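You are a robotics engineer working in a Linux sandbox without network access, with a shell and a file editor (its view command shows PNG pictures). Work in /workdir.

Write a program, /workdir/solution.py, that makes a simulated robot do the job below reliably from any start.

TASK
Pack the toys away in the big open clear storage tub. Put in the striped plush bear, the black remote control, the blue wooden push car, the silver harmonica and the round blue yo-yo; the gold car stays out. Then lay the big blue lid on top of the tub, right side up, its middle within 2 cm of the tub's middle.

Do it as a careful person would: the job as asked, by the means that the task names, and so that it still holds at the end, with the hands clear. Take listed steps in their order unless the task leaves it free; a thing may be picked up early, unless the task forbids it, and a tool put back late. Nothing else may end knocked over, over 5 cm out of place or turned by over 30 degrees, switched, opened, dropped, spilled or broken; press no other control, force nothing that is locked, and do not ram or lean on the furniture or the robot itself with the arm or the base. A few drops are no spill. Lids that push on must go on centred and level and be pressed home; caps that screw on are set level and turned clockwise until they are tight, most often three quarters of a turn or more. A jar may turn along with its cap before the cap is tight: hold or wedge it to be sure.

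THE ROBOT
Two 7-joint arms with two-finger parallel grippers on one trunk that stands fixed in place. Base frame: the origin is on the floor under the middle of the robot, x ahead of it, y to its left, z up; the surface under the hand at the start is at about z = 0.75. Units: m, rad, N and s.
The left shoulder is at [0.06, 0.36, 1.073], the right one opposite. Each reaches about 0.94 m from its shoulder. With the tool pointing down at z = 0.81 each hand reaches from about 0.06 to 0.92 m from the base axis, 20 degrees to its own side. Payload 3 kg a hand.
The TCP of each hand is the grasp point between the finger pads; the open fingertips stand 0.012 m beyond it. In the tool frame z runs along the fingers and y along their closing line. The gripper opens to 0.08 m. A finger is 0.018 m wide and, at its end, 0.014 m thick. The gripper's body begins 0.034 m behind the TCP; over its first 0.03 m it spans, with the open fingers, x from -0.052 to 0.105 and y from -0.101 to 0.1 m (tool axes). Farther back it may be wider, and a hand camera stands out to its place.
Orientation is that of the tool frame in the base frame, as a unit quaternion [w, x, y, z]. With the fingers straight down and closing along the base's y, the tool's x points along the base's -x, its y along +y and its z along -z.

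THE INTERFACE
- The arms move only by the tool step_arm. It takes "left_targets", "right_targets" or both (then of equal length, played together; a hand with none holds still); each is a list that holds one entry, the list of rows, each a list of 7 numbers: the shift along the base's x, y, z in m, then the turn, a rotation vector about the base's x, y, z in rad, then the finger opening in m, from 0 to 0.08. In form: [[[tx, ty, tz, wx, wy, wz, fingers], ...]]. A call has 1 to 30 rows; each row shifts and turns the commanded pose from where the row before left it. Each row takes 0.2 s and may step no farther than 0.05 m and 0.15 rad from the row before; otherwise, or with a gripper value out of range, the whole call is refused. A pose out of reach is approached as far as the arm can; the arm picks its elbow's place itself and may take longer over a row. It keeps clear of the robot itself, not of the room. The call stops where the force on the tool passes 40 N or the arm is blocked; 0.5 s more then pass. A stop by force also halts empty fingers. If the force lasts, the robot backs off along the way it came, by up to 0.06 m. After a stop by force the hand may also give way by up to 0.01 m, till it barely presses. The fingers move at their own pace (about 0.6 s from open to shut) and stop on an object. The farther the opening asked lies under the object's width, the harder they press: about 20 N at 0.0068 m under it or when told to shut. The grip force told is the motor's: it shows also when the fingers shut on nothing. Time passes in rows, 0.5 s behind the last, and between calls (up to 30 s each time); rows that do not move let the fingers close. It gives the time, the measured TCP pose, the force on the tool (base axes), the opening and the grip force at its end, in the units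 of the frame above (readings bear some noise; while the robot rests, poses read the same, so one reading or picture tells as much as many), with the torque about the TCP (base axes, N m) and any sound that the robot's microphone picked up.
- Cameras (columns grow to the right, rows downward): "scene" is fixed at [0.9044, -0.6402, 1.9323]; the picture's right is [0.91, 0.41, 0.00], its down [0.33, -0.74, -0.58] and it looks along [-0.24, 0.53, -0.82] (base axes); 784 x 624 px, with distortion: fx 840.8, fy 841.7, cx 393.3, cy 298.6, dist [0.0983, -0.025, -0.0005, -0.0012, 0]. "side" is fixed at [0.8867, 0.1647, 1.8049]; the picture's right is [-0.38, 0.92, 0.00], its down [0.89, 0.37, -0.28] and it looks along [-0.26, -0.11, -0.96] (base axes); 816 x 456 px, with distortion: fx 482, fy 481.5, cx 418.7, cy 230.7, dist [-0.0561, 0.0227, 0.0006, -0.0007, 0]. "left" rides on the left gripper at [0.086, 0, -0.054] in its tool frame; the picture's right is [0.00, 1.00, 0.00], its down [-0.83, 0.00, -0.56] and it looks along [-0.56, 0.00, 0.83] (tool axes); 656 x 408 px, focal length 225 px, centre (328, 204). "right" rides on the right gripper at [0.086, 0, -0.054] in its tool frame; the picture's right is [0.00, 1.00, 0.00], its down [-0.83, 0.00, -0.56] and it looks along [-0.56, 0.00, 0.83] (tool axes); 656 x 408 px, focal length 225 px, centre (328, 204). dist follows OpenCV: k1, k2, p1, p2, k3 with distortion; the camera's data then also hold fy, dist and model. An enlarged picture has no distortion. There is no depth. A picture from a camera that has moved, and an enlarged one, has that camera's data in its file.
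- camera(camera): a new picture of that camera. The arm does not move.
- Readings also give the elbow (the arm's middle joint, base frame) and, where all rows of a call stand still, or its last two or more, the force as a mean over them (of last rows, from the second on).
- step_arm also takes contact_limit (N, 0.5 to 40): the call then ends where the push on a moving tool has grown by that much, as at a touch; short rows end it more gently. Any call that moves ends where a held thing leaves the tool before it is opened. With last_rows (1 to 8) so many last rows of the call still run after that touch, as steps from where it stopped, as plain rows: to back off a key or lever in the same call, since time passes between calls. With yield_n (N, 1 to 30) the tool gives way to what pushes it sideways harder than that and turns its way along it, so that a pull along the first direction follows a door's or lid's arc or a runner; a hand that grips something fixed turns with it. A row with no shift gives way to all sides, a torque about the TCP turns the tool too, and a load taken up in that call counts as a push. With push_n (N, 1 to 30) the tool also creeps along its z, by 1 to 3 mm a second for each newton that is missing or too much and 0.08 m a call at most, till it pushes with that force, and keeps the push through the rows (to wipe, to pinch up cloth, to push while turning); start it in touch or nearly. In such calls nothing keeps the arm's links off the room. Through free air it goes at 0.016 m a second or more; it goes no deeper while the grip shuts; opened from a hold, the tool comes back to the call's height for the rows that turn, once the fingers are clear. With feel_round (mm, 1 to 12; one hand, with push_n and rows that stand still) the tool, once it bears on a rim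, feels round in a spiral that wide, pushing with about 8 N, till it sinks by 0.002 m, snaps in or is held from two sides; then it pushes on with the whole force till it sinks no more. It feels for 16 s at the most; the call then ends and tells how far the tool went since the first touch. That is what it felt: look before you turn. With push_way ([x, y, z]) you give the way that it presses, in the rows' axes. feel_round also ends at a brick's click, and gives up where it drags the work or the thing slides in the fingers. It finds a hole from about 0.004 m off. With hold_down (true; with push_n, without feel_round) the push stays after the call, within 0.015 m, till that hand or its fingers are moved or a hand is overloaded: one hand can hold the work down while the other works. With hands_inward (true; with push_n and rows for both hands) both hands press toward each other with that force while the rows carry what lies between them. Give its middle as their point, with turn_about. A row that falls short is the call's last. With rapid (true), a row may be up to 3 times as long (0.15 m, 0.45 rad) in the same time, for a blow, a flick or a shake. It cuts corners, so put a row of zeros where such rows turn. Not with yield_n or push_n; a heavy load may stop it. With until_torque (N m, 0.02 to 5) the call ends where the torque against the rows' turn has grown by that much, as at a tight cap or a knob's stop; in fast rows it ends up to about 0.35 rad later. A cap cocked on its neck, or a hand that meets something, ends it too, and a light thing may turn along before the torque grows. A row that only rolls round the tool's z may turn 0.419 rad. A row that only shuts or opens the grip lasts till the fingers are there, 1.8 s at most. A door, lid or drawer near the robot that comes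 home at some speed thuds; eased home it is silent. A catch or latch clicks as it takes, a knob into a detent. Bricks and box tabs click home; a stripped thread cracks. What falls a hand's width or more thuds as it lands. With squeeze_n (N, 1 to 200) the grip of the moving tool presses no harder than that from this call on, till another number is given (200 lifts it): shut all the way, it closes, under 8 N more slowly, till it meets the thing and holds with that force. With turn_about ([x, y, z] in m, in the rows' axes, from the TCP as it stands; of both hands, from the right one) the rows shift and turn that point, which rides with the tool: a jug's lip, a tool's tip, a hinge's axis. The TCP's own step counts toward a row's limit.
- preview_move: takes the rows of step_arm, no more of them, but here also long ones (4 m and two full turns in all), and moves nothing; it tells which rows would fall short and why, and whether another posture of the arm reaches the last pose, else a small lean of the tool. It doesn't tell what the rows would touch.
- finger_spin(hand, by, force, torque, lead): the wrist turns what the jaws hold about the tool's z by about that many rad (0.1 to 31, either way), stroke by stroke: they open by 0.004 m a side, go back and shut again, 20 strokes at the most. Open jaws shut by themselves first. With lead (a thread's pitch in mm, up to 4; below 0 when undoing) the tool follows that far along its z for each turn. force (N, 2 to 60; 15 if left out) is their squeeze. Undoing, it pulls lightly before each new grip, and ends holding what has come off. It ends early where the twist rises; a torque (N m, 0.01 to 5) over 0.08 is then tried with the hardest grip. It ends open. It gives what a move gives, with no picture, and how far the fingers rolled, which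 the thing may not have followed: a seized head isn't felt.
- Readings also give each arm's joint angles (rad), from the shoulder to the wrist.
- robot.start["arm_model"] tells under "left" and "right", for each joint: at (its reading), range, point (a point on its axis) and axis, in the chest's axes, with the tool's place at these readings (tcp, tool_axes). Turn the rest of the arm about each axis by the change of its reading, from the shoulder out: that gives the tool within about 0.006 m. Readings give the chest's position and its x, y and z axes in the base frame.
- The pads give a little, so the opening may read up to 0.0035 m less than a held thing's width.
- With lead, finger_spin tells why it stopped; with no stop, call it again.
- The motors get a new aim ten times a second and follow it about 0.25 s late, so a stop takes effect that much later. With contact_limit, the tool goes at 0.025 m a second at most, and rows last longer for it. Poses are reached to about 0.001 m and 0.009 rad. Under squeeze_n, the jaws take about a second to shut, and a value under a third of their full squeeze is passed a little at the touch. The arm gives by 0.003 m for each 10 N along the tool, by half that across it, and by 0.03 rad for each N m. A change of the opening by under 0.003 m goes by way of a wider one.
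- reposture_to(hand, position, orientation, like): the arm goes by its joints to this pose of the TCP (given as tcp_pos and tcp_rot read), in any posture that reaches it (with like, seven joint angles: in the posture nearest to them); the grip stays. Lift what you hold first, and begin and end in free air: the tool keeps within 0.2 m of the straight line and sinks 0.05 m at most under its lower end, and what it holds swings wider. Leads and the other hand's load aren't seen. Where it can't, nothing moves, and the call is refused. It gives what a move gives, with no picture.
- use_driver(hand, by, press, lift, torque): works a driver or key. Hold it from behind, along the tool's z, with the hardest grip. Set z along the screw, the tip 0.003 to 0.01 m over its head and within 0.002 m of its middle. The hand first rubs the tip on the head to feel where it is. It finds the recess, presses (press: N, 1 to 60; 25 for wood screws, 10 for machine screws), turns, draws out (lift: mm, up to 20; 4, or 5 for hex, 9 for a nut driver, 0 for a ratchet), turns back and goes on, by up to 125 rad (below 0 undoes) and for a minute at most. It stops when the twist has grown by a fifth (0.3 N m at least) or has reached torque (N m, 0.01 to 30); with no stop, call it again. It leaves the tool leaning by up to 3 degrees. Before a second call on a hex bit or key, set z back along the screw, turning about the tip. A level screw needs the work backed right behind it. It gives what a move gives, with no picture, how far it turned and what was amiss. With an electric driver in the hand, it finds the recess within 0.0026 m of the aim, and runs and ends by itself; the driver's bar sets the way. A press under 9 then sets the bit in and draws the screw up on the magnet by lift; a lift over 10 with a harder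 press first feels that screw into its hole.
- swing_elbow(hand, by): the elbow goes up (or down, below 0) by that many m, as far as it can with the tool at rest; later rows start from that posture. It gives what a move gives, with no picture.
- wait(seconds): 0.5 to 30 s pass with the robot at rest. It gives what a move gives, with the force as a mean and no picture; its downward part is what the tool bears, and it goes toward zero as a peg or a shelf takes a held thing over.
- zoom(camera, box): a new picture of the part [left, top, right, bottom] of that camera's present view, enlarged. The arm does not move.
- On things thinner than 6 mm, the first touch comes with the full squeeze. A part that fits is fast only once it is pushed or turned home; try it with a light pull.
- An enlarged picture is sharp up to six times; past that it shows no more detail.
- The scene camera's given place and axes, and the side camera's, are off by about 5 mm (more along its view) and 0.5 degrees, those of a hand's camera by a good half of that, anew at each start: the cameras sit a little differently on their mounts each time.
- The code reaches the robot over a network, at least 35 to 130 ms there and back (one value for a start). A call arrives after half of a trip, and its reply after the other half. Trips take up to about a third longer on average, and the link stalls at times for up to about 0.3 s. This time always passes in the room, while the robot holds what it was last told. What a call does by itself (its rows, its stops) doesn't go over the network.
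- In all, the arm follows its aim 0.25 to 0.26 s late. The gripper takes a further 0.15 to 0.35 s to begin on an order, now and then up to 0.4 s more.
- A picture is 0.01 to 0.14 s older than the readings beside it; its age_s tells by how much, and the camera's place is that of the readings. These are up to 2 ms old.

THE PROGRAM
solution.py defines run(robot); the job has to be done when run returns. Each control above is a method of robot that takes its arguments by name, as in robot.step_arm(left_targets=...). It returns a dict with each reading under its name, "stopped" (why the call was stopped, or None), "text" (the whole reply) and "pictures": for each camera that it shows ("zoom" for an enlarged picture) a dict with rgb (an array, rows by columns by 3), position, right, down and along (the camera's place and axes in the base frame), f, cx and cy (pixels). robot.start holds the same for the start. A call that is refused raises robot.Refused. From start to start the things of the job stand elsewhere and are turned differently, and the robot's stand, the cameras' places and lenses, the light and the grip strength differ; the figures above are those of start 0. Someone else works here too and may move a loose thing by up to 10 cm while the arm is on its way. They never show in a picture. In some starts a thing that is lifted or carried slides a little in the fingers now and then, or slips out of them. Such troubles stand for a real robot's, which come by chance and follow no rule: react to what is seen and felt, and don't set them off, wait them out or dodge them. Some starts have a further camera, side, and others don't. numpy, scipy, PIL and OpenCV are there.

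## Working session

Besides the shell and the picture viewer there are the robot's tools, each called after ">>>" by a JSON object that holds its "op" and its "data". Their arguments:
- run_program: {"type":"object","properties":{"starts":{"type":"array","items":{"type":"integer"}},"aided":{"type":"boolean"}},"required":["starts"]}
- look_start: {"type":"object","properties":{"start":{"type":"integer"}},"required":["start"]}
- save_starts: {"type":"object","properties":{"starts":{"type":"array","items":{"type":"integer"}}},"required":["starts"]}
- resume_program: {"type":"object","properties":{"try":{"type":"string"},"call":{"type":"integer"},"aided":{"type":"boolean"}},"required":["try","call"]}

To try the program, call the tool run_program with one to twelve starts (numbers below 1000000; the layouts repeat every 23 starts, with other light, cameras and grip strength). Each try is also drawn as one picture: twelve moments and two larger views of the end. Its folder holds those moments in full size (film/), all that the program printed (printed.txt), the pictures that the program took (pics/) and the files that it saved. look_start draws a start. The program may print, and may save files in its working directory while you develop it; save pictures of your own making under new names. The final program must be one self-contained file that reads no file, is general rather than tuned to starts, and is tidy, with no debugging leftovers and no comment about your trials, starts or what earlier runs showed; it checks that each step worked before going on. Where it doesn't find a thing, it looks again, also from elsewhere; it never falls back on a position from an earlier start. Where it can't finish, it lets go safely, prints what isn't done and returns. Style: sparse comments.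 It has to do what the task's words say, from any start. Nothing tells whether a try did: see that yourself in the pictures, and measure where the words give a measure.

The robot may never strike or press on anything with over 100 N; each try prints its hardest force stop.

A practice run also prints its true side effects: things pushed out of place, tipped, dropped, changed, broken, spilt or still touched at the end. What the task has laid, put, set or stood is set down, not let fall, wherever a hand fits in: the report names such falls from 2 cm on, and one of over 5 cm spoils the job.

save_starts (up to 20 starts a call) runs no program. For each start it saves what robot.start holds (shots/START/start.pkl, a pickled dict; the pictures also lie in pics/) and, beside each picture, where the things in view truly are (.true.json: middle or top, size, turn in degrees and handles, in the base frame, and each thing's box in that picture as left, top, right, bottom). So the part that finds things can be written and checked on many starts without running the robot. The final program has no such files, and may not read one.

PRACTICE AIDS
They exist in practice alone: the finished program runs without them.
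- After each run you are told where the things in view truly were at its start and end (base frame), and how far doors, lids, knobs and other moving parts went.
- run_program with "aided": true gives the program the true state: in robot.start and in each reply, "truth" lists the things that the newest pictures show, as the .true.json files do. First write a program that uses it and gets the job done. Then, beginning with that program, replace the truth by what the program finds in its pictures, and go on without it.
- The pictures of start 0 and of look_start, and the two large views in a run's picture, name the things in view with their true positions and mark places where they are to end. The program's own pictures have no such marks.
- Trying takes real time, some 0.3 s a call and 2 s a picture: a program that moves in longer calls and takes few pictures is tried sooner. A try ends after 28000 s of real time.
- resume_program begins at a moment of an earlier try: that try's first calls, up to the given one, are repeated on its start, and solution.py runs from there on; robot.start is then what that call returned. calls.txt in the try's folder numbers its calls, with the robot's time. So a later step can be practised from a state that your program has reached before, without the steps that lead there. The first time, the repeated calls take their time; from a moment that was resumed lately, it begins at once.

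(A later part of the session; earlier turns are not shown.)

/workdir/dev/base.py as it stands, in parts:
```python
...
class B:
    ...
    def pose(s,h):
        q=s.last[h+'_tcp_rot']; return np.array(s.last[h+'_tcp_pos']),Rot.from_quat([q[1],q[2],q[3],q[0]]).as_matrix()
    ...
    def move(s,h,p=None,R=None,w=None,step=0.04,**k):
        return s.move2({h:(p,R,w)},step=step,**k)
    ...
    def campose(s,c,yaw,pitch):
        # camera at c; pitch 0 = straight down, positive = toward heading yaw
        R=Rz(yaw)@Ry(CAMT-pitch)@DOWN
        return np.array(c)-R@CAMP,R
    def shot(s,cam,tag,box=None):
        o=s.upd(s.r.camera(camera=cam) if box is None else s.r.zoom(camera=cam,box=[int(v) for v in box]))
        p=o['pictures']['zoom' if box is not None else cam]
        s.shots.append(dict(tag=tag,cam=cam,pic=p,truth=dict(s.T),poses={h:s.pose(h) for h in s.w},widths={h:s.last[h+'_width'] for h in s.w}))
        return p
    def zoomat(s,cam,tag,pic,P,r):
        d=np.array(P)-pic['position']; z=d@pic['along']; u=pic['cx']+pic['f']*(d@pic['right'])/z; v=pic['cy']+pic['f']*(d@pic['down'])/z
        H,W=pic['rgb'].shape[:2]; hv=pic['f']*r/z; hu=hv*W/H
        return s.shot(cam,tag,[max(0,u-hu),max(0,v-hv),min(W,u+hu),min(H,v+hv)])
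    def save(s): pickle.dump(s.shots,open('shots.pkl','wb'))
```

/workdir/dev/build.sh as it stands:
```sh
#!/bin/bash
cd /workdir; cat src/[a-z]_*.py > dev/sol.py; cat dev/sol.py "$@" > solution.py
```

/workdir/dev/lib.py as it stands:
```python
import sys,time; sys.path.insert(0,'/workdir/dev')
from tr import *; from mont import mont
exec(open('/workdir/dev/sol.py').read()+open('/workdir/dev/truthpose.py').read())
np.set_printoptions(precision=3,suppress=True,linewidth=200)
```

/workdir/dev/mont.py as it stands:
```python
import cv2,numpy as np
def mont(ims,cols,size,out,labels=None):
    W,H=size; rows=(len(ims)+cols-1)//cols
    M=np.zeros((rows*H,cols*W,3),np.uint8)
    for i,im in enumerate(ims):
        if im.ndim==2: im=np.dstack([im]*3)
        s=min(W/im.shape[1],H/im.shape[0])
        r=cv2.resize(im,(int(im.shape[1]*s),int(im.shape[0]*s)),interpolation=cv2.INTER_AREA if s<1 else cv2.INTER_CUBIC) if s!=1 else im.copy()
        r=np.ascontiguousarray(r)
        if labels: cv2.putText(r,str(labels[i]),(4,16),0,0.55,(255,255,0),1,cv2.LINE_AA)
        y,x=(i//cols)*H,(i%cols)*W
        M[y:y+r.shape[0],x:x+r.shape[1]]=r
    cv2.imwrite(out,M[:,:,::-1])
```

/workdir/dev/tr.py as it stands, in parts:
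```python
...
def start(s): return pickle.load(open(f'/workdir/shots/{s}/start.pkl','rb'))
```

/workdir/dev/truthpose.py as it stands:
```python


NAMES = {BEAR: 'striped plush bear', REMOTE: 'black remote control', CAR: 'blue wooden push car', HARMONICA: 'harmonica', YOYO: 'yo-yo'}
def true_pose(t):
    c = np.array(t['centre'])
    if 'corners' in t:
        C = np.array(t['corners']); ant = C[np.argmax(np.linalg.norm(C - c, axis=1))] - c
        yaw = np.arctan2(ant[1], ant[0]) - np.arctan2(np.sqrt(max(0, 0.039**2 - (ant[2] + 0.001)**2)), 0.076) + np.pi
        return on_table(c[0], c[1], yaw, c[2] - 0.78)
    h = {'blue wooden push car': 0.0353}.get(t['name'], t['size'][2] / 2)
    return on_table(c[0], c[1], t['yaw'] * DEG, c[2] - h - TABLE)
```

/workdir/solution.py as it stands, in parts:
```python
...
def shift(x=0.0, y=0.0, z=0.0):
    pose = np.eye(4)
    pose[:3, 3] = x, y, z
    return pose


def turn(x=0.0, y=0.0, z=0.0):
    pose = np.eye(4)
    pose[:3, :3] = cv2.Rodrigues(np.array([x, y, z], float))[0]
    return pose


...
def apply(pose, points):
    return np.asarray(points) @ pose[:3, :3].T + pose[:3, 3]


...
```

```bash
cd /workdir
python3 - <<'E'
import sys; sys.path.insert(0,'dev')
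from lib import *
S=pickle.load(open('runs/008_start16/shots.pkl','rb'))
M=start(16)['arm_model']['left']
def fk(q):
    T=np.eye(4); out=[]
    for a,p,x,qq in zip(M['at'],M['point'],M['axis'],q):
        out.append((apply(T,p)+[0,0,1.073],T[:3,:3]@x))
        T=T@shift(*p)@turn(*(np.array(x)*(qq-a)))@shift(*-np.array(p))
    return out,apply(T,M['tcp'])+[0,0,1.073]
print(list(S[0]['reading']))
for s in S:
    if 'yo-yo' in s['tag']:
        q=s['last']['left_joint angles']; o,t=fk(q); print(s['tag'],q,t,'elbow',o[3][0],'wrist',o[5],'j5',o[4][1])
E
cat runs/008_start16/calls.txt | sed -n 86,92p; ls runs/008_start16/film
cat > dev/e6.py <<'E'
def run(robot):
    b=B(robot)
    for c in ('scene','side'):
        p=b.shot(c,c); b.zoomat(c,c+'_z',p,[0.7,0.1,0.9],0.17)
    b.move('right',*b.campose([0.55,-0.22,0.92],1.2,1.25)); p=b.shot('right','r'); b.zoomat('right','r_z',p,[0.66,0.13,0.9],0.17)
    b.save()
E
cat dev/base.py dev/e6.py > solution.py
```

```text
['stopped', 'taken']
hover yo-yo [0.216, 1.175, 0.311, 0.93, -0.915, 0.536, -2.473] [0.881 0.037 0.882] elbow [0.369 0.266 1.122] wrist (array([0.711, 0.11 , 1.009]), array([0.629, 0.605, 0.489])) j5 [-0.774  0.421  0.474]
down yo-yo [0.274, 1.449, 0.284, 0.63, -0.883, 0.511, -2.519] [0.888 0.033 0.802] elbow [0.365 0.25  1.033] wrist (array([0.714, 0.106, 0.924]), array([0.598, 0.647, 0.474])) j5 [-0.794  0.395  0.463]
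drawn yo-yo [0.466, 1.023, 0.192, 1.157, -0.99, 0.562, -2.122] [ 0.774 -0.097  0.877] elbow [0.332 0.206 1.168] wrist (array([ 0.625, -0.01 ,  1.021]), array([0.75 , 0.297, 0.591])) j5 [-0.646  0.521  0.558]
hover yo-yo [0.229, 1.18, 0.253, 0.92, -0.787, 0.506, -2.349] [0.888 0.048 0.879] elbow [0.37  0.267 1.12 ] wrist (array([0.715, 0.12 , 1.004]), array([0.598, 0.673, 0.435])) j5 [-0.786  0.388  0.481]
down yo-yo [0.272, 1.45, 0.227, 0.641, -0.764, 0.473, -2.374] [0.893 0.048 0.796] elbow [0.367 0.255 1.031] wrist (array([0.717, 0.119, 0.916]), array([0.574, 0.7  , 0.425])) j5 [-0.798  0.362  0.482]
drawn yo-yo [0.503, 0.915, 0.089, 1.335, -0.93, 0.454, -1.894] [ 0.755 -0.079  0.878] elbow [0.32  0.209 1.201] wrist (array([0.611, 0.012, 1.025]), array([0.765, 0.278, 0.581])) j5 [-0.638  0.45   0.625]
86 205.9 s step_arm
87 208.6 s step_arm
88 208.7 s camera
89 209.6 s step_arm
90 213.3 s step_arm
91 213.3 s camera
92 214.9 s step_arm
00_0s.png
01_20s.png
02_33s.png
03_55s.png
04_77s.png
05_99s.png
06_112s.png
07_132s.png
08_167s.png
09_206s.png
10_231s.png
11_258s.png
```

>>> {"op": "resume_program", "data": {"try": "008_start16", "call": 90}}

```text
start 16: the program ran to its end; ended at 216 s after 7 calls; force stops 0; side effects: none; picture: runs/009_start16/film.png
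truly, at the start (base frame, m): striped plush bear middle [0.587, -0.162, 0.78]; clear storage tub middle [0.556, 0.192, 0.804], turned 172.0 degrees; blue wooden push car middle [0.773, 0.149, 0.785], turned 87.0 degrees; black remote control middle [0.756, -0.26, 0.765], turned -6.0 degrees; yo-yo middle [0.896, 0.031, 0.768], turned 78.0 degrees; harmonica middle [0.768, -0.097, 0.76], turned 129.0 degrees; blue tub lid middle [0.37, -0.23, 0.757], turned -90.0 degrees; battery middle [0.56, 0.385, 0.761], turned 3.0 degrees; battery middle [0.56, 0.42, 0.761], turned 0.0 degrees; white battery tray middle [0.56, 0.42, 0.757], turned -90.0 degrees; battery middle [0.56, 0.455, 0.761], turned -3.0 degrees; orange forward key middle [0.722, -0.272, 0.767], slid to -0.0 (shut 0.0, open 0.002); black reverse key middle [0.753, -0.274, 0.766], slid to -0.0 (shut 0.0, open 0.002); front push car wheels middle [0.775, 0.187, 0.766], turned to 0.0 degrees (shut 0.0, open 360.0); kitchen scale tare button middle [0.729, 0.42, 0.769], slid to -0.0 (shut 0.0, open 0.002); left car door middle [0.72, -0.437, 0.779], turned to 0.0 degrees (shut 0.0, open 60.0)
truly, at the end (base frame, m): striped plush bear middle [0.621, 0.187, 0.785]; clear storage tub middle [0.553, 0.195, 0.804], turned 172.0 degrees; blue wooden push car middle [0.497, 0.197, 0.789], turned 80.0 degrees; black remote control middle [0.553, 0.231, 0.769], turned -98.0 degrees; yo-yo middle [0.896, 0.031, 0.768], turned 78.0 degrees; harmonica middle [0.55, 0.228, 0.795], turned 82.0 degrees; blue tub lid middle [0.37, -0.23, 0.757], turned -90.0 degrees; clear pencil case lid middle [0.931, -0.186, 0.791], turned to 134.7 degrees (shut 0.0, open 110.0); clear pencil case middle [0.867, -0.186, 0.76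], turned -90.0 degrees; rear push car wheels middle [0.49, 0.16, 0.77], turned to -76.9 degrees (shut 0.0, open 360.0); left car door middle [0.72, -0.437, 0.779], turned to 0.0 degrees (shut 0.0, open 60.0); rear axle middle [0.663, -0.471, 0.765], turned to -0.0 degrees (shut 0.0, open 360.0); left front wheel middle [0.767, -0.433, 0.765], turned to 0.0 degrees (shut 0.0, open 360.0); gold toy car middle [0.715, -0.47, 0.781], turned -89.0 degrees; front push car wheels middle [0.504, 0.235, 0.77], turned to -75.4 degrees (shut 0.0, open 360.0); kitchen scale tare button middle [0.729, 0.42, 0.769], slid to -0.0 (shut 0.0, open 0.002)
truly, parts that move: orange forward key slides from 0 (shut) to 2 (open) mm: -0 at the start, -0 to -0 on the way, -0 at the end; black reverse key slides from 0 (shut) to 2 (open) mm: -0 at the start, -0 to -0 on the way, -0 at the end; front push car wheels turns from 0 (shut) to 360 (open) degrees: 0 at the start, -75.7 to 0 on the way, -75.4 at the end; kitchen scale tare button slides from 0 (shut) to 2 (open) mm: -0 at the start, -0 to -0 on the way, -0 at the end; left car door turns from 0 (shut) to 60 (open) degrees: 0 at the start, 0 to 0 on the way, 0 at the end; rear axle turns from 0 (shut) to 360 (open) degrees: -0 at the start, -0 to -0 on the way, -0 at the end; rear push car wheels turns from 0 (shut) to 360 (open) degrees: 0 at the start, -77.2 to 0 on the way, -76.9 at the end; clear pencil case lid turns from 0 (shut) to 110 (open) degrees: 134.7 at the start, 134.7 to 134.7 on the way, 134.7 at the end
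  short right [0.0057 0.0027 0.0005]
```

```bash
cd /workdir; R=$(ls -d runs/* | tail -1); python3 - $R <<'E'
import sys,pickle; sys.path.insert(0,'dev')
from mont import *
Z=[s for s in pickle.load(open(sys.argv[1]+'/shots.pkl','rb')) if s['tag'].endswith('_z')]
mont([s['pic']['rgb'] if s['cam']!='right' else s['pic']['rgb'][::-1,::-1] for s in Z],3,(600,400),'v/a.jpg',[s['tag'] for s in Z])
E
```

```text
(no output)
```

View /workdir/v/a.jpg

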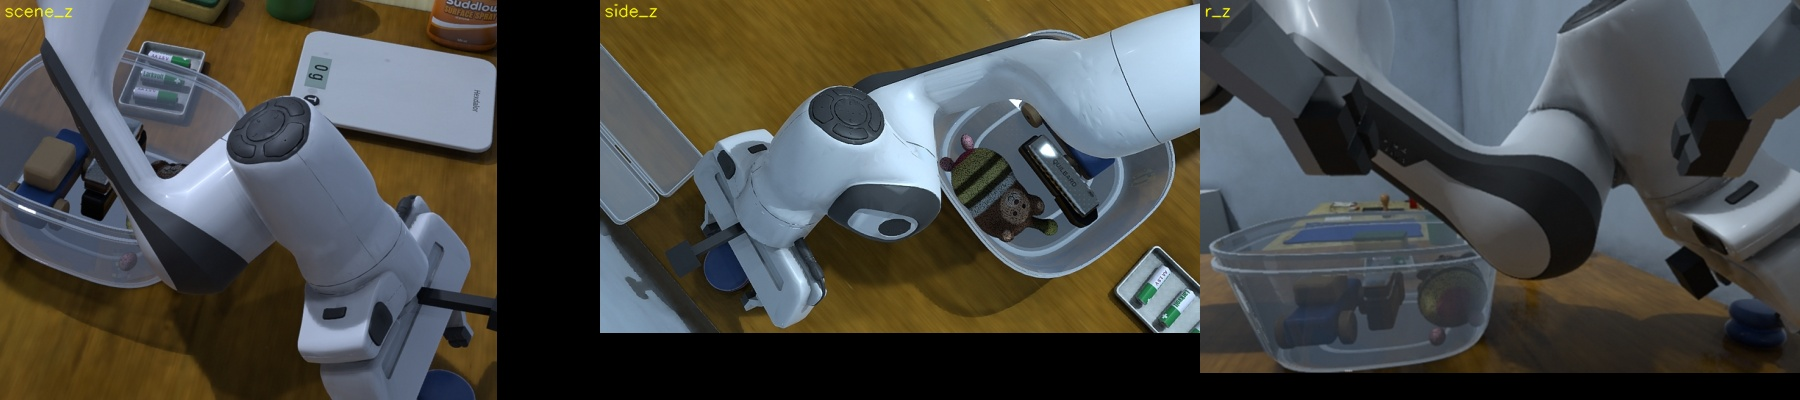

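```bash
cd /workdir; ls -la . src dev runs
```

```text
.:
total 44
drwxr-xr-x  9 agent agent 4096 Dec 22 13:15 .
drwxr-xr-x 22 root  root  4096 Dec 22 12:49 ..
drwxr-xr-x  2 agent agent 4096 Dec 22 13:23 dev
drwxr-xr-x  2 agent agent 4096 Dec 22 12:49 pics
drwxr-xr-x 10 agent agent 4096 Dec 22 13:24 runs
drwxr-xr-x 42 agent agent 4096 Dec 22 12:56 shots
-rw-r--r--  1 agent agent 3368 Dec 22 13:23 solution.py
drwxr-xr-x  2 agent agent 4096 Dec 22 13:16 src
drwxr-xr-x  3 agent agent 4096 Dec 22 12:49 start0
drwxr-xr-x  2 agent agent 4096 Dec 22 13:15 v

dev:
total 29756
drwxr-xr-x 2 agent agent     4096 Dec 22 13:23 .
drwxr-xr-x 9 agent agent     4096 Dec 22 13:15 ..
-rw-r--r-- 1 agent agent     2541 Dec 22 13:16 aid1.py
-rw-r--r-- 1 agent agent     3100 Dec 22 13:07 base.py
-rwxr-xr-x 1 agent agent       92 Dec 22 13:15 build.sh
-rw-r--r-- 1 agent agent 30360425 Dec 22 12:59 e1.pkl
-rw-r--r-- 1 agent agent     1974 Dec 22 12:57 e1.py
-rw-r--r-- 1 agent agent     1811 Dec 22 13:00 e2.py
-rw-r--r-- 1 agent agent     3333 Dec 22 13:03 e3.py
-rw-r--r-- 1 agent agent     1277 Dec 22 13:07 e4.py
-rw-r--r-- 1 agent agent     1792 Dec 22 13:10 e5.py
-rw-r--r-- 1 agent agent      268 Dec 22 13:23 e6.py
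-rw-r--r-- 1 agent agent     1075 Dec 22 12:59 geo.py
-rw-r--r-- 1 agent agent      234 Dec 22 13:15 lib.py
-rw-r--r-- 1 agent agent      648 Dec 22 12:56 mont.py
-rw-r--r-- 1 agent agent    33684 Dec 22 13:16 sol.py
-rw-r--r-- 1 agent agent      872 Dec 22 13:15 t_pack.py
-rw-r--r-- 1 agent agent      275 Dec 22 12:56 tr.py
-rw-r--r-- 1 agent agent      612 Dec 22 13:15 truthpose.py

runs:
total 40
drwxr-xr-x 10 agent agent 4096 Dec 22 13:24 .
drwxr-xr-x  9 agent agent 4096 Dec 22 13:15 ..
drwxr-xr-x  4 agent agent 4096 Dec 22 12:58 003_start0
drwxr-xr-x  4 agent agent 4096 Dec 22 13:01 004_start16
drwxr-xr-x  4 agent agent 4096 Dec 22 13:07 005_start16
drwxr-xr-x  4 agent agent 4096 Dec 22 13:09 006_start14
drwxr-xr-x  4 agent agent 4096 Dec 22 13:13 007_start4
drwxr-xr-x  4 agent agent 4096 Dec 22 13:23 008_start0
drwxr-xr-x  4 agent agent 4096 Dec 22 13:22 008_start16
drwxr-xr-x  4 agent agent 4096 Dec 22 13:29 009_start16

src:
total 52
drwxr-xr-x 2 agent agent  4096 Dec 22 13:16 .
drwxr-xr-x 9 agent agent  4096 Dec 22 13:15 ..
-rw-r--r-- 1 agent agent  2550 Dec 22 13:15 a_base.py
-rw-r--r-- 1 agent agent  5605 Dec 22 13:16 b_models.py
-rw-r--r-- 1 agent agent 13491 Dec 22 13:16 c_plan.py
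-rw-r--r-- 1 agent agent   426 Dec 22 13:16 d_see.py
-rw-r--r-- 1 agent agent  3635 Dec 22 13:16 e_arm.py
-rw-r--r-- 1 agent agent  7977 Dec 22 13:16 f_job.py
```

```bash
cd /workdir; cat src/a_base.py src/b_models.py
```

```text
"""Pack five toys into the clear tub and lay the blue lid on it."""
from dataclasses import dataclass, replace
from functools import lru_cache
from itertools import combinations, product

import cv2
import numpy as np
from scipy.optimize import least_squares
from scipy.spatial.transform import Rotation

TABLE = 0.75
SIDES = {"left": 1, "right": -1}
SHOULDER = {side: np.array([0.06, 0.36 * s, 1.073]) for side, s in SIDES.items()}
WRIST_REACH = 0.7165
OPEN = 0.08
UP = np.array([0.0, 0.0, 1.0])
DOWN = np.diag([-1.0, 1.0, -1.0, 1.0])
DEG = np.pi / 180


class GiveUp(Exception):
    """The present step cannot be done."""


# ---------------------------------------------------------------- poses (4 x 4)

def shift(x=0.0, y=0.0, z=0.0):
    pose = np.eye(4)
    pose[:3, 3] = x, y, z
    return pose


def turn(x=0.0, y=0.0, z=0.0):
    pose = np.eye(4)
    pose[:3, :3] = cv2.Rodrigues(np.array([x, y, z], float))[0]
    return pose


def on_table(x, y, yaw, height=0.0):
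    return shift(x, y, TABLE + height) @ turn(z=yaw)


def at_height(pose, z):
    return shift(z=z - pose[2, 3]) @ pose


def apply(pose, points):
    return np.asarray(points) @ pose[:3, :3].T + pose[:3, 3]


def yaw_of(pose):
    return np.arctan2(pose[1, 0], pose[0, 0])


def wrap(angle, period=2 * np.pi):
    return (angle + period / 2) % period - period / 2


def rotvec(pose):
    return Rotation.from_matrix(pose[:3, :3]).as_rotvec()


def gap(a, b):
    return np.linalg.norm(a[:2, 3] - b[:2, 3])


def unit(vector):
    return vector / max(np.linalg.norm(vector), 1e-9)


def lean_and_yaw(side, tool):
    """Split a tool pose into its lean and a yaw that is unwrapped to suit the last joint."""
    axis = np.array([tool[1, 2], -tool[0, 2], 0.0])
    lean = unit(axis) * np.arccos(np.clip(-tool[2, 2], -1, 1))
    out = tool[:2, 3] - SHOULDER[side][:2]
    middle = np.arctan2(out[1], out[0]) - SIDES[side] * np.pi / 4
    twist = wrap(yaw_of(turn(*-lean) @ tool @ DOWN) - middle)
    return lean, middle + twist, twist


def wrist_of(side, tool):
    along = tool[:3, 2]
    flange = tool[:3, 3] - 0.207 * along
    back = SHOULDER[side] - flange
    return flange + 0.088 * unit(back - along * (back @ along))


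def reachable(side, tool, spare=0.0):
    stretch = np.linalg.norm(wrist_of(side, tool) - SHOULDER[side])
    if not 0.23 < stretch < WRIST_REACH - spare:
        return False
    outward = tool[:2, 2] @ unit(tool[:2, 3] - SHOULDER[side][:2])
    if outward > 0.25 + stretch:
        return False
    return abs(lean_and_yaw(side, tool)[2]) < 2.6


# ---------------------------------------------------------------- shapes

def box_skin(centre, half, step):
    axes = [np.linspace(-1, 1, max(2, int(np.ceil(2 * h / step)) + 1)) for h in half]
    grid = np.stack(np.meshgrid(*axes), -1).reshape(-1, 3)
    return grid[np.abs(grid).max(1) == 1] * half + centre


class Part:
    """A convex piece of one colour: a superellipsoid, from ball (powers 2, 2) to box."""

    def __init__(self, colour, centre, half, powers=(10, 10), axis=2):
        self.colour, self.centre, self.half = colour, np.array(centre), np.array(half)
        self.powers, self.axis = powers, axis
        self.skin = self.sample(0.003)
        self.hull = self.sample(0.005)

    def sample(self, step):
        cube = box_skin(np.zeros(3), self.half, step) / self.half
        a, b, c = np.abs(np.roll(cube, 2 - self.axis, 1)).T
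        n, m = self.powers
        norm = ((a ** n + b ** n) ** (m / n) + c ** m) ** (1 / m)
        return cube / norm[:, None] * self.half + self.centre


@dataclass(frozen=True)
class Grip:
    """Where the TCP goes on a thing, the closing line's turn, and the width there."""
    x: float
    z: float
    width: float
    angle: float = 0.0
    firm: bool = True


def underside(points, cell):
    points = points[np.argsort(points[:, 2])]
    return points[np.unique(np.round(points[:, :2] / cell), axis=0, return_index=True)[1]]


class Shape:
    """A thing in one way of lying: x along it, the origin under its middle."""

    def __init__(self, parts, grips):
        self.parts, self.grips = parts, grips
        self.skin = np.vstack([part.skin for part in parts])
        self.height = self.skin[:, 2].max()
        self.middle = np.array([0, 0, self.height / 2])
        self.sole = underside(self.skin, 0.005)


@dataclass(eq=False)
class Toy:
    name: str
    shapes: tuple
    berth: tuple
    soft: bool = False
    round: bool = False


def bear_shape():
    ball, drum = (2, 2), (2, 12)
    return Shape([
        Part("fur", (-0.020, 0, 0.033), (0.034, 0.034, 0.033), (2, 3), 0),
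        Part("white", (-0.003, 0, 0.033), (0.007, 0.034, 0.033), drum, 0),
        Part("yellow", (0.022, 0, 0.033), (0.030, 0.036, 0.033), (2, 2.4), 0),
    ], [Grip(0.0, 0.038, 0.066)])


def remote_shape():
    return Shape([
        Part("black", (-0.037, 0, 0.0155), (0.023, 0.0145, 0.0155), (4, 20)),
        Part("black", (0.022, 0, 0.0155), (0.037, 0.012, 0.014)),
    ], [Grip(0.024, 0.022, 0.024), Grip(0.046, 0.022, 0.024, firm=False)])


def car_shape():
    wheels = [Part("tan", (x, y, 0.016), (0.016, 0.005, 0.016), (2, 10), 1)
              for x, y in product((-0.038, 0.038), (-0.026, 0.026))]
    return Shape(wheels + [
        Part("blue", (0, 0, 0.024), (0.0625, 0.02, 0.015)),
        Part("tan", (-0.0135, 0, 0.0505), (0.0285, 0.018, 0.0115), (8, 8)),
    ], [Grip(-0.002, 0.054, 0.036), Grip(-0.0135, 0.055, 0.057, np.pi / 2)])


def harmonica_shape():
    return Shape([Part("steel", (0, 0, 0.0105), (0.051, 0.014, 0.0105), (20, 10))],
                 [Grip(0.0, 0.018, 0.028), Grip(0.034, 0.019, 0.028, firm=False),
                  Grip(-0.034, 0.019, 0.028, firm=False)])


def yoyo_shape():
    return Shape([Part("blue", (0, 0, z), (0.0275, 0.0275, 0.0085), (2, 3)) for z in (0.0085, 0.0275)],
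                 [Grip(0.0, 0.029, 0.055), Grip(0.009, 0.029, 0.055, firm=False),
                  Grip(0.016, 0.030, 0.055, firm=False)])


# A berth is (along, across) in the tub, with the bear's wall at negative "across".
BEAR = Toy("plush bear", (bear_shape(),), (0.0, -0.062), soft=True)
REMOTE = Toy("remote control", (remote_shape(),), (-0.034, 0.006))
CAR = Toy("push car", (car_shape(),), (-0.014, 0.057))
HARMONICA = Toy("harmonica", (harmonica_shape(),), (-0.036, 0.006))
YOYO = Toy("yo-yo", (yoyo_shape(),), (0.058, -0.006), round=True)
TOYS = (BEAR, REMOTE, CAR, HARMONICA, YOYO)

TUB_RIM, TUB_HEIGHT, TUB_FLOOR = 0.1205, 0.108, 0.004
TUB_WALL, TUB_TAPER = 0.0975, 0.182
HEADROOM = 0.096
LID_HALF, LID_BEAD, LID_HEIGHT, LID_SEAT = 0.1245, 0.1165, 0.014, 0.100


def squircle(half, z, count=96, power=3.5):
    angle = np.linspace(0, 2 * np.pi, count, endpoint=False)
    c, s = np.cos(angle), np.sin(angle)
    radius = half / (np.abs(c) ** power + np.abs(s) ** power) ** (1 / power)
    return np.column_stack([radius * c, radius * s, np.full(count, z)])


@lru_cache(maxsize=None)
def hand_skin(opening):
    """Points on the fingers, the gripper's body, its camera and the wrist, in the tool frame."""
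    lens = shift(0.0925, 0, -0.066) @ turn(y=-34 * DEG)
    stalk = shift(0.055, 0, -0.086) @ turn(y=-20 * DEG)
    skins = [box_skin((0, 0, -0.073), (0.021, 0.1, 0.038), 0.008),
             box_skin((0, 0, -0.085), (0.031, 0.05, 0.025), 0.012),
             box_skin((-0.038, 0, -0.066), (0.014, 0.016, 0.02), 0.008),
             apply(lens, box_skin((0, 0, 0), (0.012, 0.012, 0.012), 0.008)),
             apply(stalk, box_skin((0, 0, 0), (0.03, 0.005, 0.005), 0.008)),
             box_skin((0, -0.06, -0.135), (0.025, 0.03, 0.02), 0.015)]
    skins += [squircle(0.046, z, 24, 2) for z in np.arange(-0.25, -0.11, 0.015)]
    for s in (-1, 1):
        for z, inner, outer in ((0.012, 0, 0.014), (0.004, 0, 0.015), (-0.006, 0, 0.016),
                                (-0.015, 0.01, 0.021), (-0.025, 0.01, 0.026)):
            centre = (0, s * (opening + inner + outer) / 2, z)
            skins.append(box_skin(centre, (0.0095, (outer - inner) / 2, 0), 0.005))
    return np.unique(np.vstack(skins), axis=0)


@dataclass
class Sighting:
    shape: Shape
    pose: np.ndarray
    score: float = 0.0
```

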